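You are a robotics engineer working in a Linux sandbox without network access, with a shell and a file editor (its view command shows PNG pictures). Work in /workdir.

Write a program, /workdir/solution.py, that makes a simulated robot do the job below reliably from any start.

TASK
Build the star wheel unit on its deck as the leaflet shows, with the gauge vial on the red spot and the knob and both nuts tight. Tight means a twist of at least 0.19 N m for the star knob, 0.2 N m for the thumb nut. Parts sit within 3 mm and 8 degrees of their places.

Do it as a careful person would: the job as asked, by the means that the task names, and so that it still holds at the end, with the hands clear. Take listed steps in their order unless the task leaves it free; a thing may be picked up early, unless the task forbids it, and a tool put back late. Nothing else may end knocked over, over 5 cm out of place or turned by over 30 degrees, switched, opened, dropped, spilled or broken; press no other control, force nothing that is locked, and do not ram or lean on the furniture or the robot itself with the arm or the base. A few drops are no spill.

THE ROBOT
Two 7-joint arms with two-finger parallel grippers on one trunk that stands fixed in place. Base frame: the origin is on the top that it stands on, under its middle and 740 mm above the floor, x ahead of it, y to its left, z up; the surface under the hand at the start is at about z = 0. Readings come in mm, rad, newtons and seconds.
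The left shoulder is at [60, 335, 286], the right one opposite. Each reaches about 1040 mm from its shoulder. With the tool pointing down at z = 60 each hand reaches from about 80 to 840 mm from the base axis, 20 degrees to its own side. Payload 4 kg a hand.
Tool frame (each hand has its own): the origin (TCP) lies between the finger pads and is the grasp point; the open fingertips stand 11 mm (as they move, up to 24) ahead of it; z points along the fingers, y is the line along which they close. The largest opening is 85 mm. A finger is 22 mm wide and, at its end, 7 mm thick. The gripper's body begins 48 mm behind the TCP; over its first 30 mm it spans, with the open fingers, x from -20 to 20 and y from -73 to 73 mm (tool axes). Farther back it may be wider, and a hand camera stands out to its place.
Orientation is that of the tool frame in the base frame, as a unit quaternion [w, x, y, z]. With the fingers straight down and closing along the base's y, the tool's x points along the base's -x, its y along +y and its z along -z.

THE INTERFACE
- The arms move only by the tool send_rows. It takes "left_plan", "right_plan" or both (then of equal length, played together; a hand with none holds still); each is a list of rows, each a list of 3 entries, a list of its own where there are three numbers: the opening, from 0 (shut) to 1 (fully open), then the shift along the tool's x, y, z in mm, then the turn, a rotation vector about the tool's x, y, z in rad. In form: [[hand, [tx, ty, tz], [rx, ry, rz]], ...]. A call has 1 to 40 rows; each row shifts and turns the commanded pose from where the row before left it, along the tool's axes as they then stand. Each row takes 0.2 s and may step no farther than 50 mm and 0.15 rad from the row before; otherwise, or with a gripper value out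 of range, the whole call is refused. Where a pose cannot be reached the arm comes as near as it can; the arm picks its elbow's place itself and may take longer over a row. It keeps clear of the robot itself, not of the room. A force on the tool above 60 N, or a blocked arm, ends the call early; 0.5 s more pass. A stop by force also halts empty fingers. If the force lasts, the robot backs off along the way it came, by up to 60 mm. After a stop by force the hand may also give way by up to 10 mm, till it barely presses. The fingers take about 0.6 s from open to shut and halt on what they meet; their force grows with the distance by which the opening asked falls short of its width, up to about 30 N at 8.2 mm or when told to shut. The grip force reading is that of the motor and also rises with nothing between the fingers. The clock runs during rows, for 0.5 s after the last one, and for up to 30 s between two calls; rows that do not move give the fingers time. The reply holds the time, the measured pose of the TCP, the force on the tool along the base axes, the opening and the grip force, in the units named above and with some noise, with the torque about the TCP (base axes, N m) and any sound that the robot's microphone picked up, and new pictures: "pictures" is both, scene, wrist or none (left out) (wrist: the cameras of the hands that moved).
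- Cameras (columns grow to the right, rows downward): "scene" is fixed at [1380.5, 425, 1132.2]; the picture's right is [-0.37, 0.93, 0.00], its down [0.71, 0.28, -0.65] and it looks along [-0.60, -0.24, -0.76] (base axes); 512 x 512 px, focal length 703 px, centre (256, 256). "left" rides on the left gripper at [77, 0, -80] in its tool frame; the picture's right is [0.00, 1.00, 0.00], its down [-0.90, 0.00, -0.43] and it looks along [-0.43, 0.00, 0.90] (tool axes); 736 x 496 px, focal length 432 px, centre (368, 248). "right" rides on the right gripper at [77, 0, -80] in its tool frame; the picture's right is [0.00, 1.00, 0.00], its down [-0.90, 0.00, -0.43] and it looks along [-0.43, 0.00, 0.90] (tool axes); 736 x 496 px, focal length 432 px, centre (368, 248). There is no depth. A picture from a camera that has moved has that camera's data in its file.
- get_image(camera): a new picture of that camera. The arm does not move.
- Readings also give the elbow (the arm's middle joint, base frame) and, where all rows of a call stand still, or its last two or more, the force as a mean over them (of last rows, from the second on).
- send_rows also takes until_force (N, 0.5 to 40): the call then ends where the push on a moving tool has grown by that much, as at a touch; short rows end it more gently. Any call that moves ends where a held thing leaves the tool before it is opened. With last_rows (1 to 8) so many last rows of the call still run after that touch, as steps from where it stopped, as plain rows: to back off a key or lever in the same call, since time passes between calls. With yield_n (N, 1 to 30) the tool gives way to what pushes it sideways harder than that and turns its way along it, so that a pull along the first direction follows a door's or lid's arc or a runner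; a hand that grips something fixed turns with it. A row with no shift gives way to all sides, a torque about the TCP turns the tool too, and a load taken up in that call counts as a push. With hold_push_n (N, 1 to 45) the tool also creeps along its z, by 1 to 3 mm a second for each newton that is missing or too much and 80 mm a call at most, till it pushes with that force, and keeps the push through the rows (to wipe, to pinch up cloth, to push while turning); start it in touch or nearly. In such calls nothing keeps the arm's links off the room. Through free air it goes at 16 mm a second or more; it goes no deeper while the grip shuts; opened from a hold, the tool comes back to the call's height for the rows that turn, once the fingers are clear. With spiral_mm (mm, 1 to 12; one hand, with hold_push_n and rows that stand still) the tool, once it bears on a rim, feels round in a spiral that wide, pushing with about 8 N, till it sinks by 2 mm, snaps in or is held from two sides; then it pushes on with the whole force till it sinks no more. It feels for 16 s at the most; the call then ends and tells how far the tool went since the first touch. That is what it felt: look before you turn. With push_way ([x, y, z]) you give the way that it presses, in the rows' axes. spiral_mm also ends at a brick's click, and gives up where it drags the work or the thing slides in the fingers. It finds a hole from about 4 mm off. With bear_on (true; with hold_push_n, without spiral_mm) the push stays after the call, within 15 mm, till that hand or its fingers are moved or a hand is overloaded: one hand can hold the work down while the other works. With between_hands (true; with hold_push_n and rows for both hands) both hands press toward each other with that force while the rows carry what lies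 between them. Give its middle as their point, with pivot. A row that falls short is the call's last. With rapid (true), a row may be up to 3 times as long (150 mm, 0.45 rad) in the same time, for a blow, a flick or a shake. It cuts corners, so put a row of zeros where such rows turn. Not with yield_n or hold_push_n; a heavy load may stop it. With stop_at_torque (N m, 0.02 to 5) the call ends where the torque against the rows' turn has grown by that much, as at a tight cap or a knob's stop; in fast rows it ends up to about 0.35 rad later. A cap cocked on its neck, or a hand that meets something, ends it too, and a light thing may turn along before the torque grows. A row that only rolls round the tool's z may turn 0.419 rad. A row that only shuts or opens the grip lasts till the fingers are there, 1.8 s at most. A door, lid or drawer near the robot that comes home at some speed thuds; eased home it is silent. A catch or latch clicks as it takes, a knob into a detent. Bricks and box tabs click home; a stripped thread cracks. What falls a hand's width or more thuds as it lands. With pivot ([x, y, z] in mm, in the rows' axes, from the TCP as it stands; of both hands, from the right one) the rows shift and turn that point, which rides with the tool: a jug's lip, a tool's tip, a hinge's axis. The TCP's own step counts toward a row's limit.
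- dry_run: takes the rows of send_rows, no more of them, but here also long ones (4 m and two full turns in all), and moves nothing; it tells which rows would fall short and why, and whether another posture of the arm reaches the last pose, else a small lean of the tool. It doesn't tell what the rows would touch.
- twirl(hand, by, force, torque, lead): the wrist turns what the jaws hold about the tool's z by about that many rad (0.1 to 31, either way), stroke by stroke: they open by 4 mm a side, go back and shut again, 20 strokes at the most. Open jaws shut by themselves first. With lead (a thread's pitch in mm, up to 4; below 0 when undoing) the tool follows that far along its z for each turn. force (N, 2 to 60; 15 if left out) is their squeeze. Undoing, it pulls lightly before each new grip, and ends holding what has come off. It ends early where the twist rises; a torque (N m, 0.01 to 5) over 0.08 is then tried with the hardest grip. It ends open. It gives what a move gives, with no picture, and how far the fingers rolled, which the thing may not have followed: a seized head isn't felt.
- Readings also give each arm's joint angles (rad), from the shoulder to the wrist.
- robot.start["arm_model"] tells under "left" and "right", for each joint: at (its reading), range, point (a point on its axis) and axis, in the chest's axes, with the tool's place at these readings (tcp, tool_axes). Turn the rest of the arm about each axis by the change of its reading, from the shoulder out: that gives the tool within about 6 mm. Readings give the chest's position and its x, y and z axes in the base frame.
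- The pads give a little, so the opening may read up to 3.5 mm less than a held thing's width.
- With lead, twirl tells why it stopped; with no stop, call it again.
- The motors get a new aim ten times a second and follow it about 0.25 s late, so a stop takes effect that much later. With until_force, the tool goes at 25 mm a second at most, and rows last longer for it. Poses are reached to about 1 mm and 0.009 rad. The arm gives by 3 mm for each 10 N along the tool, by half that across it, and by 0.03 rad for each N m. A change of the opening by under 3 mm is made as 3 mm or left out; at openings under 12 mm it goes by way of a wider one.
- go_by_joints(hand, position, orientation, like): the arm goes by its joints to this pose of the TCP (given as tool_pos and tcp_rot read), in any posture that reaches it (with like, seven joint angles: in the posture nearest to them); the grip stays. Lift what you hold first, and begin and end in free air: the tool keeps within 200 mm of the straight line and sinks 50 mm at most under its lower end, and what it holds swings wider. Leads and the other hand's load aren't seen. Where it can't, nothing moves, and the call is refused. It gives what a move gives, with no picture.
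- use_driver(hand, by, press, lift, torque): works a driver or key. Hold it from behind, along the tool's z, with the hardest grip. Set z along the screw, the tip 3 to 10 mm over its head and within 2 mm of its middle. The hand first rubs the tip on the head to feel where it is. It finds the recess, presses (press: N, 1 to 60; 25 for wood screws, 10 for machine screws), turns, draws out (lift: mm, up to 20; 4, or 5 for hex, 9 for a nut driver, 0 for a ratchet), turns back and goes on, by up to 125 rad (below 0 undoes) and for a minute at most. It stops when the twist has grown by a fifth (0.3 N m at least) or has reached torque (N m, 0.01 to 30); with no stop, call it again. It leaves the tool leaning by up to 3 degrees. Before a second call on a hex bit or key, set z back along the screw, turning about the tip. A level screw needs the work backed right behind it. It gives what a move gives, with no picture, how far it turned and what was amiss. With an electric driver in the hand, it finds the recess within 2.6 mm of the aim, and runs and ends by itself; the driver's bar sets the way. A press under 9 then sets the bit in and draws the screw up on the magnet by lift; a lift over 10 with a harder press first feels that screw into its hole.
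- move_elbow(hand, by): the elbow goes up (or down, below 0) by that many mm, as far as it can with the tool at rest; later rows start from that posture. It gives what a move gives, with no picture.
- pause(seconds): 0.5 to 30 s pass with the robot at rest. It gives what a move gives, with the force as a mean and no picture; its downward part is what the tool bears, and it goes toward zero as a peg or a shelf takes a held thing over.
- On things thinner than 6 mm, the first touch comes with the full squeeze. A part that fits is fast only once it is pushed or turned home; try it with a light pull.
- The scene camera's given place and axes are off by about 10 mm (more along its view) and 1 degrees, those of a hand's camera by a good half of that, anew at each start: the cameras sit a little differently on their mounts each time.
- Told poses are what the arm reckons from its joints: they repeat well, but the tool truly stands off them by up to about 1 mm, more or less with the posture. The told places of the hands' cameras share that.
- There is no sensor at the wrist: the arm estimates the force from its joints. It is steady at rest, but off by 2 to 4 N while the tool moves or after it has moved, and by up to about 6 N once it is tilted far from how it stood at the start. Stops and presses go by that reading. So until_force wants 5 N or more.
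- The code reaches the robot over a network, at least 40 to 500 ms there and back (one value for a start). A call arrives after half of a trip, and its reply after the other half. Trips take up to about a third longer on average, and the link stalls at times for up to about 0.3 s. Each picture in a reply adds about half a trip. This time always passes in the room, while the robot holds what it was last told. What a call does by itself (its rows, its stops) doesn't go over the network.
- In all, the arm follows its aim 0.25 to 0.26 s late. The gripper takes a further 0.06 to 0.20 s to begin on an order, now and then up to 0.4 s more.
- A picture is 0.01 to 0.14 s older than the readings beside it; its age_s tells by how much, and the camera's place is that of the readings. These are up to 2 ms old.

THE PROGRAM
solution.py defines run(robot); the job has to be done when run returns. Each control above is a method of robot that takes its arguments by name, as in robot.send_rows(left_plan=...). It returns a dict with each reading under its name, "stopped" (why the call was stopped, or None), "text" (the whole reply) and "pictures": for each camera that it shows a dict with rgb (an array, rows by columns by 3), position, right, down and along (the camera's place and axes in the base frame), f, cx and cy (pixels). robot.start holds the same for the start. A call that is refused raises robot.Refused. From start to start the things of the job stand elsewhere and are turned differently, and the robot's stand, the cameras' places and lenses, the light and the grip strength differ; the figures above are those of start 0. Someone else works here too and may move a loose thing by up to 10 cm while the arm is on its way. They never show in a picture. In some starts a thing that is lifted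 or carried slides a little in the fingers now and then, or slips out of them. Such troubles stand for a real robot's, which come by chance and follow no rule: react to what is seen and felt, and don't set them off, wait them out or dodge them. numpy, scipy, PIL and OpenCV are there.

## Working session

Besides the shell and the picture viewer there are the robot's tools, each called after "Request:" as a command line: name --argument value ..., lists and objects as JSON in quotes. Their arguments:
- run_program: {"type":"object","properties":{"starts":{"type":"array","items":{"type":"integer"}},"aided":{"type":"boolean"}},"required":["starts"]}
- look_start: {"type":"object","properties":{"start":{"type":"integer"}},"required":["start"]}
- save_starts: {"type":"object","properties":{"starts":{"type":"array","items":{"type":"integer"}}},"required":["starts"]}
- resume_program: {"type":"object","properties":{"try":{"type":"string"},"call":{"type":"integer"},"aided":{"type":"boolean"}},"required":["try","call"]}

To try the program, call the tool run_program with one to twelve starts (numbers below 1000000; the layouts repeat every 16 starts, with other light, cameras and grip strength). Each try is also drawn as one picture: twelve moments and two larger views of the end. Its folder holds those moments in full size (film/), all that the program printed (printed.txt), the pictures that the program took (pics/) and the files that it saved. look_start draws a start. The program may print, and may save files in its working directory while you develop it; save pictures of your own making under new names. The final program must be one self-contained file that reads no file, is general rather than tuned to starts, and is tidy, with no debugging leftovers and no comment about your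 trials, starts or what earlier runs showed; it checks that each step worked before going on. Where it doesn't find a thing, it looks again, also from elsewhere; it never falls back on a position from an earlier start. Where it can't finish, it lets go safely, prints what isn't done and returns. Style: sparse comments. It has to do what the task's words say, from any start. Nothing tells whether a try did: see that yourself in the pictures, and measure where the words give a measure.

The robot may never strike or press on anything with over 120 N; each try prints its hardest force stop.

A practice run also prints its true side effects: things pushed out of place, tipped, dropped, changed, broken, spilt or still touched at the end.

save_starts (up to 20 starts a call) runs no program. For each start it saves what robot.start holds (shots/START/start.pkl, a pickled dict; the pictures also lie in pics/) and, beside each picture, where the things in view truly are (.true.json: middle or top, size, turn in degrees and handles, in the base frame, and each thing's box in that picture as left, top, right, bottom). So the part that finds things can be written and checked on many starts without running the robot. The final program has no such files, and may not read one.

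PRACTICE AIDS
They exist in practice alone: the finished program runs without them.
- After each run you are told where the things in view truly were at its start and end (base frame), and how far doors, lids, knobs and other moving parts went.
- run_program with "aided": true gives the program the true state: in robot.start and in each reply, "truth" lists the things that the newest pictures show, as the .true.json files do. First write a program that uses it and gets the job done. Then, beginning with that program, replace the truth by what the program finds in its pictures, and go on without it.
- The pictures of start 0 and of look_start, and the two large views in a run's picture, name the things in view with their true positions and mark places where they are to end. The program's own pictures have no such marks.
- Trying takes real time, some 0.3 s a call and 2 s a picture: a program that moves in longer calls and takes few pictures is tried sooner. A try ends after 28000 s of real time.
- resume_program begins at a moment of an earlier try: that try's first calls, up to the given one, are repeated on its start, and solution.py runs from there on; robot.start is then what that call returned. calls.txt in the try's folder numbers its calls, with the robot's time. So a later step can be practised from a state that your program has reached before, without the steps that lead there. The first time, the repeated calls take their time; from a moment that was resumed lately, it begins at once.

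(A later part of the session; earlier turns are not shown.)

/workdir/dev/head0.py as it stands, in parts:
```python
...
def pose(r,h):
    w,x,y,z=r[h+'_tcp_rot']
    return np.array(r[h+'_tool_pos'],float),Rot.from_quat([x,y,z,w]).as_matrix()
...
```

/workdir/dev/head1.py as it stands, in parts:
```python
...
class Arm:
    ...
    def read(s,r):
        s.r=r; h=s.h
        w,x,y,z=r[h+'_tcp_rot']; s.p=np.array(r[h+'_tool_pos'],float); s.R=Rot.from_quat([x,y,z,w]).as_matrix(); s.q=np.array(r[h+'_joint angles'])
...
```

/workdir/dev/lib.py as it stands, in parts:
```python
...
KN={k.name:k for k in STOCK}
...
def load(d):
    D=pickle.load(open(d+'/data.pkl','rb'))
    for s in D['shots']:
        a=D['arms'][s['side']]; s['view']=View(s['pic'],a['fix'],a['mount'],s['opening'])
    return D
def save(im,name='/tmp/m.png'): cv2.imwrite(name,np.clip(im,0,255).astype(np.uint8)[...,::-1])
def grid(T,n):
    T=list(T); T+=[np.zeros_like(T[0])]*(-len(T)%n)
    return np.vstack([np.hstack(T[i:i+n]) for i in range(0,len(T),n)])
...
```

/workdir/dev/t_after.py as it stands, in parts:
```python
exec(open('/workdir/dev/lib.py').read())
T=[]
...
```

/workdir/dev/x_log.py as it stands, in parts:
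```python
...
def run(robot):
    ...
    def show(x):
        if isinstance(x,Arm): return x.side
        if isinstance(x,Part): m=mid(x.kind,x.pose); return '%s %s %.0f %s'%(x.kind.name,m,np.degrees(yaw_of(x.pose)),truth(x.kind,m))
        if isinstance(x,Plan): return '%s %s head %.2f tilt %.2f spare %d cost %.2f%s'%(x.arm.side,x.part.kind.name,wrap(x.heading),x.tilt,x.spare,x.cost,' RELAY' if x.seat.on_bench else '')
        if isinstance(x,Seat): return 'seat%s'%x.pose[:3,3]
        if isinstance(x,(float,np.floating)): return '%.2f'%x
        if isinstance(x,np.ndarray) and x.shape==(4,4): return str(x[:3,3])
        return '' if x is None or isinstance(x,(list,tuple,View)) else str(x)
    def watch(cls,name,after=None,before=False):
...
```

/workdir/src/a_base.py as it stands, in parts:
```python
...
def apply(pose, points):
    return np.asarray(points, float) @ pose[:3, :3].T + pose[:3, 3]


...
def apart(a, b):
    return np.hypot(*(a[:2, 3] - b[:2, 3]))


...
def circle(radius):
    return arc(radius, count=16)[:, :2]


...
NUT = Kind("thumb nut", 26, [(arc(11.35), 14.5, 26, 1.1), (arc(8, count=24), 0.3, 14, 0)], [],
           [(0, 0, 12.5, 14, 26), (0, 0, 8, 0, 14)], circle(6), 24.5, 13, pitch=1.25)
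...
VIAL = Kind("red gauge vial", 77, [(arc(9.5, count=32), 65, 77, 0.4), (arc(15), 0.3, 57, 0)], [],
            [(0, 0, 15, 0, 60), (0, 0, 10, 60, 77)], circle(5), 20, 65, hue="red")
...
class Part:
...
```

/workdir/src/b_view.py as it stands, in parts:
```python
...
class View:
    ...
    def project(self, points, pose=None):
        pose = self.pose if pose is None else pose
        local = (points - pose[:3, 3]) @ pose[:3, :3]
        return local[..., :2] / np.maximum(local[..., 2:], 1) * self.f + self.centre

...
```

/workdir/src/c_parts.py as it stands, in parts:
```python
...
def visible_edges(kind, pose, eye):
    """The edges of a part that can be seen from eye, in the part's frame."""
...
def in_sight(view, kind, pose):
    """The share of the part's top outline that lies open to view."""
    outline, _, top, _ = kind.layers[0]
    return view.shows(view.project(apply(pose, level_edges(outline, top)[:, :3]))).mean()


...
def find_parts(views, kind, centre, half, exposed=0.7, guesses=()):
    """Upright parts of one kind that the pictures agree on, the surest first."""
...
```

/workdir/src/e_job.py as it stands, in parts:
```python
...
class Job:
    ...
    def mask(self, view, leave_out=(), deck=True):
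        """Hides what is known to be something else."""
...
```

Request:
run_program --starts '[32,33,40,47]' --aided true

```text
start 32: the program ran to its end; ended at 1005 s after 445 calls; force stops 0; side effects: none; picture: runs/017_start32/film.png
truly, at the start (base frame, mm): bronze collar middle [422.0, 167.0, 5.0], turned 73.0 degrees; white star wheel middle [902.0, 132.0, 11.0], turned -136.0 degrees; black spacer middle [487.0, -104.0, 7.0], turned -53.0 degrees; blue star wheel middle [816.0, -66.0, 11.0], turned 97.0 degrees; curved guide middle [248.0, -192.0, 6.0], turned 30.0 degrees; red gauge vial middle [927.0, -84.0, 39.0], turned 123.0 degrees; clamp disc middle [185.0, 112.0, 5.0], turned 0.0 degrees; steel sleeve middle [617.0, -121.0, 11.0], turned 154.0 degrees; steel sleeve middle [299.0, 40.0, 11.0], turned 170.0 degrees; star knob middle [185.0, 9.0, 14.0], turned 163.0 degrees; thumb nut middle [487.0, 146.0, 13.0], turned 126.0 degrees; thumb nut middle [343.0, 91.0, 13.0], turned -3.0 degrees; leaflet middle [614.0, -256.0, 133.0], turned 179.0 degrees
truly, at the end (base frame, mm): white star wheel middle [600.0, 0.0, 33.0], turned -90.0 degrees; blue star wheel middle [600.0, 0.0, 69.0], turned -1.0 degrees; curved guide middle [600.0, 82.0, 40.0], turned -180.0 degrees; clamp disc middle [185.0, 112.0, 5.0], turned 0.0 degrees; steel sleeve middle [528.0, 75.0, 23.0], turned 74.0 degrees; star knob middle [185.0, 9.0, 14.0], turned 163.0 degrees; thumb nut middle [528.0, 75.0, 59.0], turned 41.0 degrees; thumb nut middle [528.0, 75.0, 85.0], turned -162.0 degrees; leaflet middle [614.0, -256.0, 133.0], turned 179.0 degrees
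Trying again: the blue star wheel is not where it was
Trying again: the thumb nut did not get tight
^
  File "solution.py", line 1537, in build
    parts = [self.fill(seats[i:]) for i in range(len(seats))]
             ~~~~~~~~~^^^^^^^^^^^
  File "solution.py", line 1521, in fill
    plan = self.planner.choose(seats)
  File "solution.py", line 1586, in g
    try: r=f(self,*a,**k)
           ~^^^^^^^^^^^^^
  File "solution.py", line 1142, in choose
    part, plan = min(options, key=lambda option: sum(plan.cost if plan else 20 for _, plan in option))[0]
                 ~~~~~~~~~~~~~~~~~~~~~~~~~~~~~~~~~~~~~~~~~~~~~~~~~~~~~~~~~~~~~~~~~~~~~~~~~~~~~~~~~~~~~^^^
IndexError: list index out of range

time 1004.5 calls 445 real 820

start 33: the program ran to its end; ended at 1417 s after 575 calls; force stops 0; side effects: none; picture: runs/017_start33/film.png
truly, at the start (base frame, mm): bronze collar middle [510.0, 202.0, 5.0], turned -87.0 degrees; white star wheel middle [804.0, 126.0, 11.0], turned 154.0 degrees; black spacer middle [283.0, 251.0, 7.0], turned -42.0 degrees; blue star wheel middle [835.0, -47.0, 11.0], turned 174.0 degrees; curved guide middle [236.0, -125.0, 6.0], turned -173.0 degrees; red gauge vial middle [656.0, 199.0, 39.0], turned 145.0 degrees; clamp disc middle [532.0, -132.0, 5.0], turned 71.0 degrees; steel sleeve middle [560.0, 184.0, 11.0], turned 75.0 degrees; steel sleeve middle [259.0, -220.0, 11.0], turned 34.0 degrees; star knob middle [305.0, 18.0, 14.0], turned 54.0 degrees; thumb nut middle [405.0, -37.0, 13.0], turned -44.0 degrees; thumb nut middle [177.0, -18.0, 13.0], turned 76.0 degrees; leaflet middle [609.0, -290.0, 133.0], turned 179.0 degrees
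truly, at the end (base frame, mm): white star wheel middle [550.0, 0.0, 33.0], turned 178.0 degrees; blue star wheel middle [550.0, 0.0, 69.0], turned -92.0 degrees; curved guide middle [550.0, 82.0, 40.0], turned 180.0 degrees; red gauge vial middle [553.0, 64.0, 51.0], turned 128.0 degrees; clamp disc middle [550.0, 0.0, 85.0], turned 84.0 degrees; star knob middle [550.0, 0.0, 105.0], turned 87.0 degrees; thumb nut middle [622.0, 75.0, 59.0], turned 96.0 degrees; thumb nut middle [478.0, 75.0, 59.0], turned 21.0 degrees; leaflet middle [609.0, -290.0, 133.0], turned 179.0 degrees
Trying again: the right hand found no clear way
Trying again: the right hand found no clear way
Trying again: the right hand found no clear way
time 1417.3 calls 575 real 1084

start 40: the program ran to its end; ended at 1435 s after 508 calls; force stops 0; side effects: none; picture: runs/017_start40/film.png
truly, at the start (base frame, mm): bronze collar middle [489.0, -21.0, 5.0], turned 163.0 degrees; white star wheel middle [215.0, 317.0, 11.0], turned 121.0 degrees; black spacer middle [370.0, -334.0, 7.0], turned -146.0 degrees; blue star wheel middle [412.0, 277.0, 11.0], turned 93.0 degrees; curved guide middle [236.0, -259.0, 6.0], turned 88.0 degrees; red gauge vial middle [404.0, 466.0, 39.0], turned 75.0 degrees; clamp disc middle [446.0, -138.0, 5.0], turned 4.0 degrees; steel sleeve middle [224.0, -120.0, 11.0], turned -179.0 degrees; steel sleeve middle [307.0, -139.0, 11.0], turned 16.0 degrees; star knob middle [450.0, -270.0, 14.0], turned -117.0 degrees; thumb nut middle [366.0, -188.0, 13.0], turned 116.0 degrees; thumb nut middle [572.0, -282.0, 13.0], turned -104.0 degrees; leaflet middle [639.0, 50.0, 133.0], turned -90.0 degrees
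truly, at the end (base frame, mm): white star wheel middle [350.0, 50.0, 33.0], turned 90.0 degrees; blue star wheel middle [350.0, 50.0, 69.0], turned 89.0 degrees; curved guide middle [268.0, 50.0, 40.0], turned -90.0 degrees; red gauge vial middle [287.0, 51.0, 51.0], turned -6.0 degrees; clamp disc middle [350.0, 50.0, 85.0], turned 10.0 degrees; steel sleeve middle [275.0, 123.0, 23.0], turned 34.0 degrees; star knob middle [350.0, 50.0, 105.0], turned -69.0 degrees; thumb nut middle [275.0, -22.0, 59.0], turned 92.0 degrees; thumb nut middle [275.0, 122.0, 59.0], turned -69.0 degrees
time 1434.9 calls 508 real 1045

start 47: the program ran to its end; ended at 666 s after 312 calls; force stops 0; side effects: none; picture: runs/017_start47/film.png
truly, at the start (base frame, mm): bronze collar middle [358.0, -130.0, 5.0], turned 117.0 degrees; white star wheel middle [230.0, 305.0, 11.0], turned 137.0 degrees; black spacer middle [478.0, -74.0, 7.0], turned 21.0 degrees; blue star wheel middle [422.0, 294.0, 11.0], turned 109.0 degrees; curved guide middle [608.0, -281.0, 6.0], turned 179.0 degrees; red gauge vial middle [398.0, 499.0, 39.0], turned -156.0 degrees; clamp disc middle [171.0, -81.0, 5.0], turned 174.0 degrees; steel sleeve middle [190.0, -237.0, 11.0], turned 20.0 degrees; steel sleeve middle [374.0, -251.0, 11.0], turned -15.0 degrees; star knob middle [271.0, -386.0, 14.0], turned 134.0 degrees; thumb nut middle [447.0, -238.0, 13.0], turned -103.0 degrees; thumb nut middle [254.0, -255.0, 13.0], turned 127.0 degrees; leaflet middle [633.0, 43.0, 133.0], turned -88.0 degrees
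truly, at the end (base frame, mm): white star wheel middle [350.0, 50.0, 33.0], turned 90.0 degrees; blue star wheel middle [350.0, 50.0, 69.0], turned 89.0 degrees; curved guide middle [268.0, 50.0, 40.0], turned -90.0 degrees; red gauge vial middle [398.0, 499.0, 39.0], turned -156.0 degrees; clamp disc middle [171.0, -81.0, 5.0], turned 174.0 degrees; star knob middle [271.0, -386.0, 14.0], turned 134.0 degrees; thumb nut middle [447.0, -238.0, 13.0], turned -103.0 degrees; thumb nut middle [254.0, -255.0, 13.0], turned 127.0 degrees
Trying again: the thumb nut is not where it was
Trying again: the thumb nut is not where it was
Trying again: the thumb nut is not where it was
Trying again: the thumb nut is not where it was
Trying again: the thumb nut is not where it was
Trying again: the thumb nut is not where it was
Trying again: the thumb nut is not where it was
Trying again: the thumb nut is not where it was
Trying again: the thumb nut is not where it was
Trying again: the thumb nut is not where it was
n(seats))]
             ~~~~~~~~~^^^^^^^^^^^
  File "solution.py", line 1529, in fill
    raise trouble
  File "solution.py", line 1522, in fill
    self.fetch(plan)
    ~~~~~~~~~~^^^^^^
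  File "solution.py", line 1586, in g
    try: r=f(self,*a,**k)
           ~^^^^^^^^^^^^^
  File "solution.py", line 1341, in fetch
    moved = self.close_look(arm, part)
  File "solution.py", line 1586, in g
    try: r=f(self,*a,**k)
           ~^^^^^^^^^^^^^
  File "solution.py", line 1331, in close_look
    raise part.lose(before, "is not where it was")
<run_path>.Trouble: the thumb nut is not where it was

time 665.9 calls 312 real 510
```

```bash
cd /workdir/runs; grep -v "update" 017_start32/log.txt | cut -c1-230 | sed -n '1,200p' | awk 'NR<=14 || /nut|twirl|STOP|SOUND|seek|!!/' | head -110
```

```text
 182.4 #72  take_stock ->  wheel 0.73 wheel 0.89 guide 0.94 vial 0.83 collar 0.84 disc 0.75 nut 0.80 nut 0.79 knob 0.70 spacer 0.59 sleeve 0.87 sleeve 0.78
 182.4 #72  choose  -> right bronze collar head 1.72 tilt 0.50 spare 16 cost 1.37 
 217.2 #74    close_look right bronze collar [422.41 166.34   4.46] 14 TRUE [422.0, 167.0, 5.0] yaw 73.0 tilt 0 -> 2.63 
 221.0 #79    close_look right bronze collar [422.33 166.19   4.45] 15 TRUE [422.0, 167.0, 5.0] yaw 73.0 tilt 0 -> 0.17 
 231.7 #89  fetch right bronze collar head 1.72 tilt 0.50 spare 16 cost 1.37 ->  open 41.6 f [-0.7 -0.5 -2.4] change [0. 0. 0.] [0. 0. 0.] at [422.09 166.66  44.51] TRUE [422.0, 167.0, 45.0] yaw 74.0 tilt 0
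 [ 600.03   -0.34    4.      1.     99.  ]
 [ 527.84   74.52    4.      1.     57.  ]
 [ 672.33   74.41    4.      1.     57.  ]
 [ 815.55  -68.79   48.      1.95    9.95]
 [ 815.55  -68.79   21.     11.95   21.95]
 [ 863.49  -41.84   11.5     1.93    9.93]
 [ 830.39  -15.83   11.5     1.92    9.92]
 [ 788.59  -20.85   11.5     1.92    9.92]
 [ 762.59  -53.96   11.5     1.93    9.93]
 287.8 #126      STOP send_rows stopped in row 10 (left hand): the force on the tool changed by as much as was asked; the commanded pose now lies on the row's line, as far along as the tool got {'until_force': 8}
 340.9 #160    close_look !! the blue star wheel is not where it was
 340.9 #160  fetch !! the blue star wheel is not where it was
 340.9 #160  seek: blue star wheel [815.55 -68.79  11.  ] 0 TRUE [852.0, 10.0, 11.0] yaw 95.0 tilt 0
 343.5 #162  seek blue star wheel [851.83   9.69  11.24] 5 TRUE [852.0, 10.0, 11.0] yaw 95.0 tilt 0 ->  
```

```bash
cd /workdir/runs; grep -n -B6 -A6 "!!" 017_start33/log.txt | cut -c1-230 | head -60; echo; grep -n "take_stock" 017_*/log.txt | cut -c1-260; grep -A12 -m1 "choose.*nut" 017_start47/log.txt | cut -c1-230
```

```text
57- 182.3 #73    lower right seat[0. 0. 0.] [551.33   1.07  12.15] ->  open 42.0 f [-1.6  2.   1.4] change [ 0.11 -0.05  0.22] [0.03 0.06 0.  ] at [552.19   1.21  20.04] TRUE [550.0, 0.0, 17.0] yaw -31.0 tilt 0
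58- 187.6 #77    confirm right bronze collar [551.33   1.07  17.15] 46 TRUE [550.0, -1.0, 17.0] yaw -31.0 tilt 0 ->  
59- 187.6 #77  choose  -> left white star wheel head -0.53 tilt 0.26 spare 16 cost 0.51 
60- 189.9 #78      STOP send_rows stopped in row 3 (right hand): the arm was blocked; the commanded pose is now the measured one {}
61- 191.3 #79      STOP send_rows stopped in row 4 (right hand): the arm was blocked (upper arm on something outside); the commanded pose is now the measured one {}
62- 192.4 #80      STOP send_rows stopped in row 2 (right hand): the arm was blocked (upper arm on something outside); the commanded pose is now the measured one {}
63: 192.4 #80    travel !! the right hand found no clear way
64: 192.4 #80  fetch !! the right hand found no clear way
65- 192.4 #80  choose  -> left white star wheel head -0.53 tilt 0.26 spare 16 cost 0.51 
66- 193.7 #81      STOP send_rows stopped in row 2 (right hand): the arm was blocked; the commanded pose is now the measured one {}
67- 195.4 #82      STOP send_rows stopped in row 2 (right hand): the arm was blocked; the commanded pose is now the measured one {}
68- 198.0 #83      STOP send_rows stopped in row 6 (right hand): the arm was blocked (upper arm on something outside); the commanded pose is now the measured one {}
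69: 198.0 #83    travel !! the right hand found no clear way
70: 198.0 #83  fetch !! the right hand found no clear way
71- 198.0 #83  choose  -> left white star wheel head -0.53 tilt 0.26 spare 16 cost 0.51 
72- 206.9 #87    close_look left white star wheel [804.61 127.28  10.6 ] 64 TRUE [804.0, 126.0, 11.0] yaw 154.0 tilt 0 -> 0.26 
73- 210.4 #92    close_look left white star wheel [804.56 127.12  10.2 ] 64 TRUE [804.0, 126.0, 11.0] yaw 154.0 tilt 0 -> 0.44 
74- 219.2 #100  fetch left white star wheel head -0.53 tilt 0.26 spare 16 cost 0.51 ->  open 43.6 f [-0.8 -0.6 -1.3] change [0. 0. 0.] [0. 0. 0.] at [803.29 128.12  50.97] TRUE [805.0, 128.0, 52.0] yaw 154.0 tilt 0
75- 223.9 #102        update  [[ 551.33    1.07   10.      1.     77.  ]
76- [ 551.33    1.07    4.      1.     99.  ]
--
177- 289.4 #145    close_look right blue star wheel [836.56 -46.46  11.1 ] 84 TRUE [835.0, -47.0, 11.0] yaw 174.0 tilt 0 -> 1.62 
178- 290.7 #147    close_look right blue star wheel [836.43 -46.5   11.24] 84 TRUE [835.0, -47.0, 11.0] yaw 174.0 tilt 0 -> 0.19 
179- 302.1 #158  fetch right blue star wheel head 0.09 tilt 0.50 spare 16 cost 1.16 ->  open 43.2 f [-0.5  0.9  1.1] change [0. 0. 0.] [0. 0. 0.] at [835.98 -47.17  51.03] TRUE [835.0, -47.0, 51.0] yaw 174.0 tilt 0
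180- 306.7 #159      STOP send_rows stopped in row 20 (right hand): the arm was blocked (upper arm on something outside); the commanded pose is now the measured one {}
181- 307.7 #160      STOP send_rows stopped in row 2 (right hand): the arm was blocked (upper arm on something outside); the commanded pose is now the measured one {}
182- 308.7 #161      STOP send_rows stopped in row 2 (right hand): the arm was blocked (upper arm on something outside); the commanded pose is now the measured one {}
183: 308.7 #161    travel !! the right hand found no clear way
184: 308.7 #161  place !! the right hand found no clear way
185- 308.7 #161  put_aside: right
186- 312.9 #163          update  [[ 551.33    1.07   10.      1.     77.  ]
187- [ 551.33    1.07    4.      1.     99.  ]
188- [ 479.19   75.99    4.      1.     57.  ]
189- [ 623.68   75.77    4.      1.     57.  ]
190- [ 550.97    0.66   48.     22.95   30.95]

017_start32/log.txt:1: 182.4 #72  take_stock ->  wheel 0.73 wheel 0.89 guide 0.94 vial 0.83 collar 0.84 disc 0.75 nut 0.80 nut 0.79 knob 0.70 spacer 0.59 sleeve 0.87 sleeve 0.78
017_start33/log.txt:1: 118.4 #51  take_stock ->  wheel 0.90 wheel 0.92 guide 0.97 vial 0.91 collar 0.96 knob 0.76 disc 0.89 spacer 0.67 sleeve 0.94 sleeve 0.92 nut 0.88 nut 0.80
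017_start40/log.txt:1: 118.9 #47  take_stock ->  wheel 0.92 wheel 0.88 guide 0.92 vial 0.87 collar 0.85 knob 0.76 disc 0.79 spacer 0.69 sleeve 0.87 sleeve 0.85 nut 0.90 nut 0.79
017_start47/log.txt:1: 117.6 #47  take_stock ->  wheel 0.94 wheel 0.89 guide 0.98 vial 0.76 collar 0.96 knob 0.78 disc 0.93 spacer 0.77 sleeve 0.96 sleeve 0.93 nut 0.91 nut 0.88
 443.3 #255  choose  -> left thumb nut head -1.25 tilt 0.00 spare 16 cost 0.00 
 456.9 #258    close_look !! the thumb nut is not where it was
 456.9 #258  fetch !! the thumb nut is not where it was
 456.9 #258  seek: thumb nut [ 255.56 -254.93   13.  ] 0 TRUE [254.0, -255.0, 13.0] yaw 127.0 tilt 0
 468.2 #261  seek thumb nut [ 255.75 -254.94   13.01] 0 TRUE [254.0, -255.0, 13.0] yaw 127.0 tilt 0 ->  
 468.2 #261  choose  -> left thumb nut head -1.25 tilt 0.00 spare 16 cost 0.00 
 480.1 #264    close_look !! the thumb nut is not where it was
 480.1 #264  fetch !! the thumb nut is not where it was
 480.1 #264  seek: thumb nut [ 255.75 -254.94   13.  ] 0 TRUE [254.0, -255.0, 13.0] yaw 127.0 tilt 0
 491.4 #267  seek thumb nut [ 255.46 -254.78   13.01] -0 TRUE [254.0, -255.0, 13.0] yaw 127.0 tilt 0 ->  
 491.4 #267  choose  -> left thumb nut head -1.25 tilt 0.00 spare 16 cost 0.00 
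 503.3 #270    close_look !! the thumb nut is not where it was
 503.3 #270  fetch !! the thumb nut is not where it was
```

```bash
cd /workdir; cat > dev/lg.sh <<'EOF'
#!/bin/bash
grep -v '^ *\[' /workdir/runs/$1/log.txt | grep -v ' update ' | sed 's/; the commanded pose.*{/ {/; s/stopped in row/row/; s/  */ /g' | cut -c1-${2:-210}
EOF
chmod +x dev/lg.sh
sed -i "s/return '' if x is None or isinstance(x,(list,tuple,View)) else str(x)/return '' if x is None or isinstance(x,(list,tuple,View)) or np.ndim(x)>1 else str(x)/" dev/x_log.py
dev/lg.sh 017_start32 | sed -n '/choose.*nut/,$p' | head -70
```

```text
 528.2 #295 choose -> right thumb nut head 1.88 tilt 0.00 spare 16 cost 1.02 
 539.2 #298 close_look right thumb nut [487.08 145.93 13.44] -1 TRUE [487.0, 146.0, 13.0] yaw 126.0 tilt 0 -> 2.50 
 542.8 #303 close_look right thumb nut [487.3 145.76 13.46] -1 TRUE [487.0, 146.0, 13.0] yaw 126.0 tilt 0 -> 0.28 
 554.9 #315 fetch right thumb nut head 1.88 tilt 0.00 spare 16 cost 1.02 -> open 24.4 f [ 0. -0.3 -2.3] change [0. 0. 0.] [0. 0. 0.] at [486.96 145.99 54.33] TRUE [487.0, 146.0, 54.0] yaw 126.0 tilt 0
 558.4 #317 check_hold right seat[74.81 72.24 34. ] [527.84 74.52 46.45] -> open 24.4 f [1.5 0.6 0.8] change [-0.02 -0.06 -0.01] [-0.02 0.08 0. ] at [526.72 73.83 81.52] TRUE [527.0, 74.0, 81.0] yaw 63.0 tilt 1
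 563.6 #322 STOP send_rows row 4 (right hand): the force on the tool changed by as much as was asked {'until_force': 8}
 563.6 #322 lower right seat[74.81 72.24 34. ] [527.84 74.52 46.45] -> open 24.4 f [0.9 1.2 0.6] change [-0.02 -0.06 -0.01] [-0.02 0.08 0. ] at [527.73 74.41 66.92] TRUE [528.0, 75.0, 66.0] yaw 63.0 tilt 0
 596.7 #324 twirl 7 0.3 6.999 4
 597.9 #326 height_over_seat right thumb nut [527.84 74.52 59.45] -64 TRUE [528.0, 75.0, 65.0] yaw 21.0 tilt 0 -> 6.11 
 664.1 #331 twirl 31 0.3 15.708 6
 667.6 #333 height_over_seat right thumb nut [527.84 74.52 59.45] -64 TRUE [528.0, 75.0, 62.0] yaw -155.0 tilt 0 -> 3.11 
 750.8 #338 STOP twirl the twist at the wrist rose to the torque asked for {'hand': 'right', 'by': 31, 'force': 20, 'torque': 0.3, 'lead': 1.25}
 750.8 #338 twirl 31 0.3 15.027 8
 753.1 #340 height_over_seat right thumb nut [527.84 74.52 59.45] -64 TRUE [528.0, 75.0, 59.0] yaw 46.0 tilt 0 -> -0.37 
 764.8 #345 twirl 1.2 0.5 1.204 2
 787.6 #351 twirl 1.2 0.3 1.204 3
 800.5 #357 twirl 1.2 0.5 1.204 2
 813.2 #363 twirl 1.2 0.3 1.204 2
 826.2 #369 twirl 1.2 0.5 1.204 2
 838.5 #374 twirl 1.2 0.3 1.204 2
 851.1 #380 twirl 1.2 0.5 1.204 2
 872.8 #386 twirl 1.2 0.3 1.204 2
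 877.9 #391 tighten !! the thumb nut did not get tight
 877.9 #391 place !! the thumb nut did not get tight
 877.9 #391 choose -> right thumb nut head 0.98 tilt 0.00 spare 16 cost 0.70 
 881.8 #393 close_look right thumb nut [343.49 90.55 13.47] -0 TRUE [343.0, 91.0, 13.0] yaw -3.0 tilt 0 -> 0.67 
 885.4 #398 close_look right thumb nut [343.5 90.5 13.47] -0 TRUE [343.0, 91.0, 13.0] yaw -3.0 tilt 0 -> 0.05 
 894.9 #407 fetch right thumb nut head 0.98 tilt 0.00 spare 16 cost 0.70 -> open 24.8 f [ 2.4 -0.9 -1.4] change [0. 0. 0.] [0. 0. 0.] at [343.47 90.07 53.61] TRUE [344.0, 90.0, 53.0] yaw -3.0 tilt 0
 898.6 #409 check_hold right seat[74.81 72.24 34. ] [527.84 74.52 46.45] -> open 24.8 f [-2.8 -2.5 7.2] change [-0.16 -0.21 -0.04] [ 0.01 -0.01 -0. ] at [528.05 73.85 84.97] TRUE [528.0, 74.0, 85.0] yaw -14.0 t
 903.8 #414 STOP send_rows row 4 (right hand): the force on the tool changed by as much as was asked {'until_force': 8}
 903.8 #414 lower right seat[74.81 72.24 34. ] [527.84 74.52 46.45] -> open 24.4 f [-0.2 0.7 0.5] change [-0.16 -0.21 -0.04] [ 0.01 -0.01 -0. ] at [528.99 74.81 71.47] TRUE [528.0, 75.0, 59.0] yaw 41.0 tilt 0
 937.4 #416 twirl 7 0.3 6.999 4
 938.6 #418 height_over_seat right thumb nut [527.84 74.52 59.45] -11 TRUE [528.0, 75.0, 59.0] yaw 42.0 tilt 0 -> 4.27 
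 954.7 #423 STOP twirl the twist at the wrist rose to the torque asked for {'hand': 'right', 'by': 31, 'force': 20, 'torque': 0.3, 'lead': 1.25}
 954.7 #423 twirl 31 0.3 0.297 2
 955.7 #425 height_over_seat right thumb nut [527.84 74.52 59.45] -11 TRUE [528.0, 75.0, 59.0] yaw 41.0 tilt 0 -> 4.69 
 969.4 #427 STOP twirl the twist at the wrist rose to the torque asked for {'hand': 'right', 'by': 31, 'force': 20, 'torque': 0.3, 'lead': 1.25}
 969.4 #427 twirl 31 0.3 0.297 2
 970.4 #429 height_over_seat right thumb nut [527.84 74.52 59.45] -11 TRUE [528.0, 75.0, 59.0] yaw 41.0 tilt 0 -> 3.29 
 981.8 #434 twirl 1.2 0.5 1.204 2
 997.9 #437 STOP twirl the twist at the wrist rose to the torque asked for {'hand': 'right', 'by': 1.2, 'force': 60, 'torque': 0.3, 'lead': 1.25}
 997.9 #437 twirl 1.2 0.3 0.297 2
1002.2 #442 tighten right thumb nut [527.84 74.52 59.45] -11 TRUE [528.0, 75.0, 59.0] yaw 41.0 tilt 0 -> 
1004.5 #445 confirm right thumb nut [527.84 74.52 59.45] -11 TRUE [528.0, 75.0, 59.0] yaw 41.0 tilt 0 -> 
1004.5 #445 Traceback (most recent call last):
 File "solution.py", line 1609, in run
 try: DEV_RUN(job)
 ~~~~~~~^^^^^
 File "solution.py", line 1615, in DEV_RUN
 def DEV_RUN(job): job.build()
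 ~~~~~~~~~^^
 File "solution.py", line 1537, in build
 parts = [self.fill(seats[i:]) for i in range(len(seats))]
 ~~~~~~~~~^^^^^^^^^^^
 File "solution.py", line 1521, in fill
 plan = self.planner.choose(seats)
 File "solution.py", line 1586, in g
 try: r=f(self,*a,**k)
 ~^^^^^^^^^^^^^
 File "solution.py", line 1142, in choose
 part, plan = min(options, key=lambda option: sum(plan.cost if plan else 20 for _, plan in option))[0]
 ~~~~~~~~~~~~~~~~~~~~~~~~~~~~~~~~~~~~~~~~~~~~~~~~~~~~~~~~~~~~~~~~~~~~~~~~~~~~~~~~~~~~~^^^
IndexError: list index out of range
```

View /workdir/runs/017_start33/film.png

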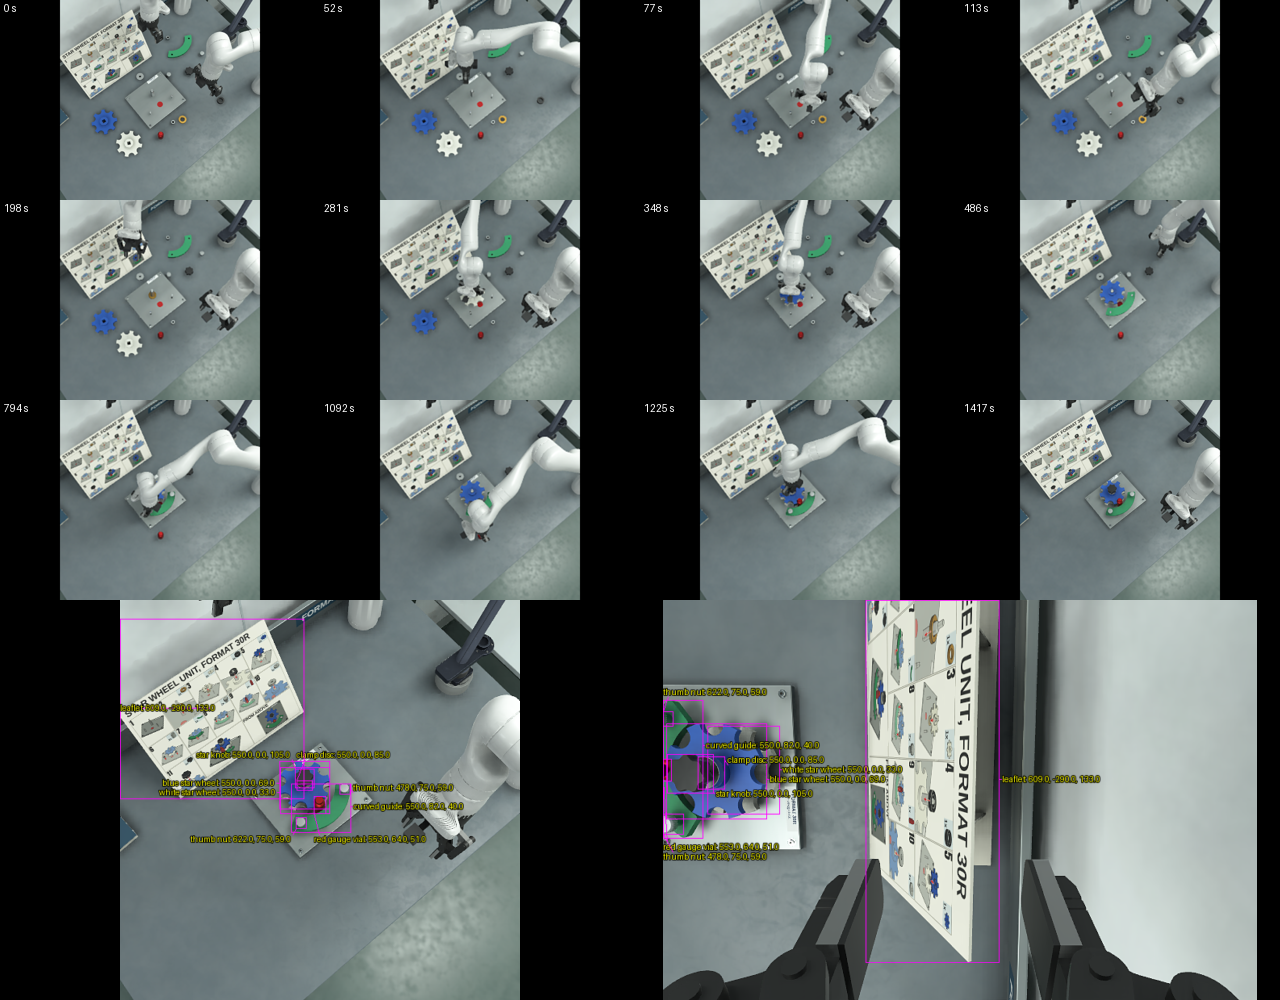

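```bash
cd /workdir; dev/lg.sh 017_start33 | grep -n "choose\|vial\|confirm\|twirl \|height_over" | cut -c1-200 | head -90
```

```text
1: 118.4 #51 take_stock -> wheel 0.90 wheel 0.92 guide 0.97 vial 0.91 collar 0.96 knob 0.76 disc 0.89 spacer 0.67 sleeve 0.94 sleeve 0.92 nut 0.88 nut 0.80
2: 118.4 #51 choose -> right bronze collar head 0.34 tilt 0.50 spare 16 cost 1.26 
9: 187.6 #77 confirm right bronze collar [551.33 1.07 17.15] 46 TRUE [550.0, -1.0, 17.0] yaw -31.0 tilt 0 -> 
10: 187.6 #77 choose -> left white star wheel head -0.53 tilt 0.26 spare 16 cost 0.51 
16: 192.4 #80 choose -> left white star wheel head -0.53 tilt 0.26 spare 16 cost 0.51 
22: 198.0 #83 choose -> left white star wheel head -0.53 tilt 0.26 spare 16 cost 0.51 
29: 239.1 #112 confirm left white star wheel [550.97 0.66 32.95] 90 TRUE [550.0, 0.0, 33.0] yaw -180.0 tilt 0 -> 
30: 239.1 #112 choose -> right black spacer head 1.20 tilt 0.00 spare 16 cost 0.00 
37: 285.7 #143 confirm right black spacer [551.33 1.07 51.15] -45 TRUE [550.0, 0.0, 51.0] yaw -81.0 tilt 0 -> 
38: 285.7 #143 choose -> right blue star wheel head 0.09 tilt 0.50 spare 16 cost 1.16 
52: 321.3 #170 choose -> right blue star wheel head 0.85 tilt 0.00 spare 16 cost 0.01 
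58: 351.7 #196 confirm right blue star wheel [551.33 1.07 69.15] 180 TRUE [550.0, 0.0, 69.0] yaw -90.0 tilt 0 -> 
59: 351.7 #196 choose -> left steel sleeve head -0.28 tilt 0.00 spare 16 cost 0.00 
66: 389.5 #223 confirm left steel sleeve [478.69 75.44 22.95] 25 TRUE [478.0, 75.0, 23.0] yaw 62.0 tilt 0 -> 
67: 389.5 #223 choose -> left steel sleeve head -1.22 tilt 0.00 spare 16 cost 0.05 
73: 423.1 #249 confirm left steel sleeve [623.18 75.51 22.95] 70 TRUE [623.0, 75.0, 23.0] yaw 119.0 tilt 0 -> 
74: 423.1 #249 choose -> right curved guide head 0.13 tilt 0.00 spare 16 cost 0.81 
80: 464.4 #279 confirm right curved guide [551.22 83.57 40.15] 90 TRUE [550.0, 82.0, 40.0] yaw -180.0 tilt 0 -> 
81: 464.4 #279 choose -> left thumb nut head -1.24 tilt 0.00 spare 16 cost 0.02 
88: 538.6 #306 twirl 7 0.3 6.999 4
89: 539.8 #308 height_over_seat left thumb nut [478.69 75.44 58.95] 26 TRUE [478.0, 75.0, 66.0] yaw -147.0 tilt 0 -> 7.10 
90: 606.2 #313 twirl 31 0.3 16.057 6
91: 609.5 #315 height_over_seat left thumb nut [478.69 75.44 58.95] 26 TRUE [478.0, 75.0, 63.0] yaw 16.0 tilt 0 -> 3.13 
92: 675.9 #320 twirl 31 0.3 16.057 6
93: 679.3 #322 height_over_seat left thumb nut [478.69 75.44 58.95] 26 TRUE [478.0, 75.0, 59.0] yaw 173.0 tilt 0 -> 0.41 
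94: 700.1 #327 STOP twirl the twist at the wrist rose to the torque asked for {'hand': 'left', 'by': 12, 'force': 20, 'torque': 0.3, 'lead': 1.25}
95: 700.1 #327 twirl 12 0.3 2.461 3
96: 702.2 #329 height_over_seat left thumb nut [478.69 75.44 58.95] 26 TRUE [478.0, 75.0, 59.0] yaw 26.0 tilt 0 -> -0.01 
97: 712.7 #333 twirl 1.2 0.5 1.204 2
98: 729.6 #337 STOP twirl the twist at the wrist rose to the torque asked for {'hand': 'left', 'by': 1.2, 'force': 60, 'torque': 0.3, 'lead': 1.25}
99: 729.6 #337 twirl 1.2 0.3 0.367 2
101: 736.0 #345 confirm left thumb nut [478.69 75.44 58.95] 26 TRUE [478.0, 75.0, 59.0] yaw 24.0 tilt 0 -> 
102: 736.0 #345 choose -> left thumb nut head -0.03 tilt 0.00 spare 16 cost 0.53 
109: 794.1 #369 twirl 7 0.3 6.999 4
110: 795.3 #371 height_over_seat left thumb nut [623.18 75.51 58.95] -45 TRUE [622.0, 75.0, 66.0] yaw -114.0 tilt 0 -> 7.16 
111: 860.4 #375 twirl 31 0.3 15.708 6
112: 863.7 #377 height_over_seat left thumb nut [623.18 75.51 58.95] -45 TRUE [622.0, 75.0, 63.0] yaw 66.0 tilt 0 -> 3.80 
113: 929.6 #382 twirl 31 0.3 15.708 6
114: 932.8 #384 height_over_seat left thumb nut [623.18 75.51 58.95] -45 TRUE [622.0, 75.0, 59.0] yaw -112.0 tilt 0 -> 0.89 
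115: 950.7 #386 STOP twirl the twist at the wrist rose to the torque asked for {'hand': 'left', 'by': 31, 'force': 20, 'torque': 0.3, 'lead': 1.25}
116: 950.7 #386 twirl 31 0.3 2.496 3
117: 952.9 #388 height_over_seat left thumb nut [623.18 75.51 58.95] -45 TRUE [622.0, 75.0, 59.0] yaw 98.0 tilt 0 -> 0.23 
118: 964.1 #393 twirl 1.2 0.5 1.204 2
119: 982.5 #399 STOP twirl the twist at the wrist rose to the torque asked for {'hand': 'left', 'by': 1.2, 'force': 60, 'torque': 0.3, 'lead': 1.25}
120: 982.5 #399 twirl 1.2 0.3 0.297 2
122: 988.7 #407 confirm left thumb nut [623.18 75.51 58.95] -45 TRUE [622.0, 75.0, 59.0] yaw 96.0 tilt 0 -> 
123:1002.1 #411 twirl 1.2 0.5 1.204 2
124:1023.0 #416 twirl 1.2 0.3 1.204 2
125:1036.8 #422 twirl 1.2 0.5 1.204 2
126:1049.8 #428 twirl 1.2 0.3 1.204 2
127:1063.6 #434 twirl 1.2 0.5 1.204 2
128:1081.1 #440 STOP twirl the twist at the wrist rose to the torque asked for {'hand': 'left', 'by': 1.2, 'force': 60, 'torque': 0.3, 'lead': 1.25}
129:1081.1 #440 twirl 1.2 0.3 0.035 2
131:1086.5 #446 choose -> left red gauge vial head -0.21 tilt 0.00 spare 16 cost 0.00 
132:1089.6 #448 close_look left red gauge vial [656.81 199.77 37.91] 28 TRUE [656.0, 199.0, 39.0] yaw 145.0 tilt 0 -> 0.73 
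133:1091.5 #451 close_look left red gauge vial [656.51 199.77 37.91] 14 TRUE [656.0, 199.0, 39.0] yaw 145.0 tilt 0 -> 0.32 
134:1100.6 #460 fetch left red gauge vial head -0.21 tilt 0.00 spare 16 cost 0.00 -> open 20.4 f [-0.1 0.6 -1.9] change [0. 0. 0.] [0. 0. 0.] at [654.26 199.52 77.38] TRUE [656.0, 200.0, 79.0] yaw 145
137:1117.5 #473 confirm left red gauge vial [550.8 64.36 50.45] -4 TRUE [553.0, 64.0, 51.0] yaw 128.0 tilt 0 -> 
138:1117.5 #473 choose -> left clamp disc head -0.77 tilt 0.00 spare 16 cost 0.00 
150:1163.8 #519 confirm left clamp disc [550.97 0.66 84.95] 12 TRUE [550.0, 0.0, 85.0] yaw 84.0 tilt 0 -> 
151:1163.8 #519 choose -> left star knob head -1.08 tilt 0.00 spare 16 cost 0.00 
158:1225.2 #544 twirl 7 0.3 6.999 4
159:1226.4 #546 height_over_seat left star knob [550.97 0.66 103.95] 57 TRUE [550.0, 0.0, 112.0] yaw 44.0 tilt 0 -> 7.37 
160:1294.7 #551 twirl 31 0.3 15.708 6
161:1297.9 #553 height_over_seat left star knob [550.97 0.66 103.95] 82 TRUE [550.0, 0.0, 108.0] yaw -137.0 tilt 0 -> 3.81 
162:1372.4 #558 STOP twirl the twist at the wrist rose to the torque asked for {'hand': 'left', 'by': 31, 'force': 20, 'torque': 0.3, 'lead': 1.5}
163:1372.4 #558 twirl 31 0.3 14.591 7
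164:1374.0 #560 height_over_seat left star knob [550.97 0.66 103.95] 101 TRUE [550.0, 0.0, 105.0] yaw 88.0 tilt 0 -> 0.03 
165:1388.3 #562 STOP twirl the twist at the wrist rose to the torque asked for {'hand': 'left', 'by': 1.2, 'force': 60, 'torque': 0.5, 'lead': 1.5}
166:1388.3 #562 twirl 1.2 0.5 0.017 2
167:1405.4 #568 STOP twirl the twist at the wrist rose to the torque asked for {'hand': 'left', 'by': 1.2, 'force': 60, 'torque': 0.3, 'lead': 1.5}
168:1405.4 #568 twirl 1.2 0.3 0.017 2
170:1409.2 #573 confirm left star knob [550.97 0.66 103.95] 100 TRUE [550.0, 0.0, 105.0] yaw 87.0 tilt 0 -> 
```

```bash
cd /workdir; python3 - <<'EOF'
s=open('dev/lib.py').read()
s=s.replace("""        a=D['arms'][s['side']];""","""        if np.ndim(s['pic']['rgb'])<3: s['pic']['rgb']=cv2.imdecode(s['pic']['rgb'],1)
        a=D['arms'][s['side']];""")
s+='''
def job_at(D,s):
    class Rb: start=D['start']
    job=Job(Rb); room=job.room
    for a in job.arms: a.fix=D['arms'][a.side]['fix']; a.deck=room.deck=D['arms'][a.side]['deck']
    room.leaflet=D['leaflet']; room.ground=D.get('ground')
    room.parts=[Part(KN[n],p,fitted=f,lost=l) for n,p,f,l in s['parts']]
    return job
def overlay(v,items,scale=1,mask=True):
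    im=np.asarray(v.image).copy()
    if mask: im[v.open==0]*=.6
    im=cv2.resize(im,None,fx=scale,fy=scale)
    for kind,pose,col in items:
        e=visible_edges(kind,pose,v.eye)
        for p in (v.project(apply(pose,e[:,:3]))+.5)*scale-.5: cv2.circle(im,(int(round(p[0])),int(round(p[1]))),1,col,-1)
    return im
'''
open('dev/lib.py','w').write(s)
EOF
cat > /tmp/t.py <<'EOF'
exec(open('/workdir/dev/lib.py').read())
D=load('/workdir/runs/017_start47'); T=[]
for s in D['shots']:
    if s['call'] in(258,264):
        job=job_at(D,s); part=min((p for p in job.room.parts if p.kind is NUT),key=lambda p:apart(p.pose,s['view'].tool))
        v=job.mask(s['view'],[part],deck=False)
        print([(p.pose[:3,3],p.score) for p in find_parts([v],NUT,part.grip_point,40,.3,[part.pose])], in_sight(v,NUT,part.pose),v.grey)
        T.append(overlay(v,[(NUT,part.pose,(255,0,0))]))
save(grid(T,2))
EOF
python3 /tmp/t.py
```

```text
[(array([ 255.14, -255.2 ,    0.41]), np.float64(0.5487165521977255))] 1.0 [76.31 87.25 94.1 ]
[(array([ 255.32, -254.77,    0.  ]), np.float64(0.5455006676885225))] 1.0 [75.46 86.34 93.1 ]
```

View /tmp/m.png

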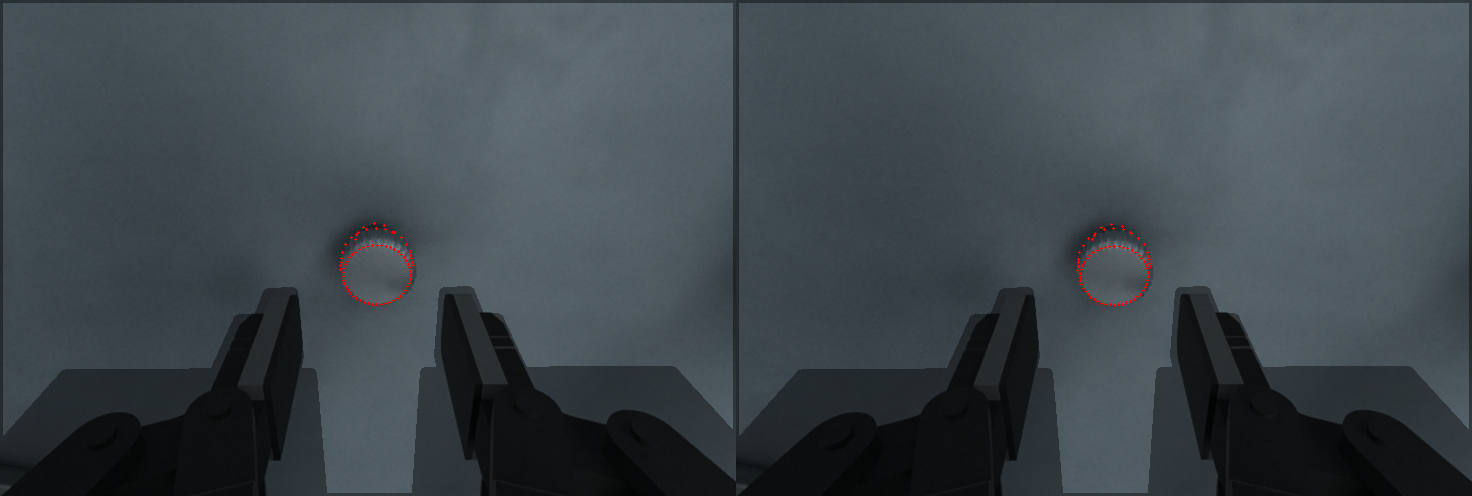

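```bash
cd /workdir; dev/lg.sh 017_start33 260 | sed -n '132,137p'; dev/lg.sh 017_start40 260 | grep -A6 "choose.*vial"; cat > /tmp/t.py <<'EOF'
exec(open('/workdir/dev/lib.py').read())
T=[]
for d in('017_start33','017_start40'):
  D=load('/workdir/runs/'+d)
  S=[s for s in D['shots']]
  i=next(i for i,s in enumerate(S) if s['held'] and s['held'][0]==VIAL.name)
  for s in S[i-2:i+2]:
    job=job_at(D,s); part=next(p for p in job.room.parts if p.kind is VIAL); v=s['view']
    items=[(VIAL,part.pose,(0,255,0))]
    if s is S[i-1] or s is S[i]: items.append((VIAL,v.tool@S[i]['held'][1],(255,255,0)))
    print(s['tag'],part.pose[:3,3])
    T.append(overlay(v,items,1.5,False)[200:700,350:750])
save(grid(T,4))
EOF
python3 /tmp/t.py
```

```text
1089.6 #448 close_look left red gauge vial [656.81 199.77 37.91] 28 TRUE [656.0, 199.0, 39.0] yaw 145.0 tilt 0 -> 0.73 
1091.5 #451 close_look left red gauge vial [656.51 199.77 37.91] 14 TRUE [656.0, 199.0, 39.0] yaw 145.0 tilt 0 -> 0.32 
1100.6 #460 fetch left red gauge vial head -0.21 tilt 0.00 spare 16 cost 0.00 -> open 20.4 f [-0.1 0.6 -1.9] change [0. 0. 0.] [0. 0. 0.] at [654.26 199.52 77.38] TRUE [656.0, 200.0, 79.0] yaw 145.0 tilt 0
1103.9 #462 check_hold left seat[64. 0. 0.] [550.8 64.36 11.95] -> open 20.4 f [-0.5 1. 0.2] change [ 0.02 -0.02 0.02] [-0.01 -0.02 -0. ] at [549.67 65.57 117.49] TRUE [552.0, 65.0, 118.0] yaw 128.0 tilt 0
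1113.3 #469 lower left seat[64. 0. 0.] [550.8 64.36 11.95] -> open 20.4 f [-0.8 -1.5 2.4] change [ 0.02 -0.02 0.02] [-0.01 -0.02 -0. ] at [551.15 64.31 49.49] TRUE [553.0, 64.0, 51.0] yaw 128.0 tilt 0
1117.5 #473 confirm left red gauge vial [550.8 64.36 50.45] -4 TRUE [553.0, 64.0, 51.0] yaw 128.0 tilt 0 -> 
1083.6 #395 choose -> left red gauge vial head 0.38 tilt 0.00 spare 16 cost 0.00 
1090.5 #397 close_look left red gauge vial [403.55 466.93 38.7 ] 21 TRUE [404.0, 466.0, 39.0] yaw 75.0 tilt 0 -> 0.27 
1095.0 #402 close_look left red gauge vial [403.21 467.17 38.7 ] 39 TRUE [404.0, 466.0, 39.0] yaw 75.0 tilt 0 -> 0.42 
1106.3 #411 fetch left red gauge vial head 0.38 tilt 0.00 spare 16 cost 0.00 -> open 20.1 f [ 1.3 -1.5 -1.1] change [0. 0. 0.] [0. 0. 0.] at [404.23 467.48 78.92] TRUE [403.0, 467.0, 79.0] yaw 75.0 tilt 1
1112.3 #413 check_hold left seat[64. 0. 0.] [286.21 50.14 11.73] -> open 20.1 f [ 0.4 -0.4 -0.1] change [-0.04 0. -0.26] [ 0. -0.07 -0. ] at [287.39 50.07 118.28] TRUE [287.0, 51.0, 118.0] yaw -6.0 tilt 1
1127.6 #424 lower left seat[64. 0. 0.] [286.21 50.14 11.73] -> open 20.1 f [ 0.1 -0.2 6.8] change [-0.04 0. -0.26] [ 0. -0.07 -0. ] at [287.18 50.05 50.38] TRUE [287.0, 51.0, 51.0] yaw -6.0 tilt 0
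1132.4 #428 confirm left red gauge vial [286.21 50.14 50.23] -69 TRUE [287.0, 51.0, 51.0] yaw -6.0 tilt 0 -> 
fetch/close_look [656.8  199.78  -0.59]
fetch [656.49 199.79  -0.59]
place/lower/check_hold [656.49 199.79  -0.59]
place/confirm [550.8   64.36  11.95]
fetch/close_look [403.3  466.79   0.2 ]
fetch [402.96 467.03   0.2 ]
place/lower/check_hold [402.96 467.03   0.2 ]
place/confirm [286.21  50.14  11.73]
```

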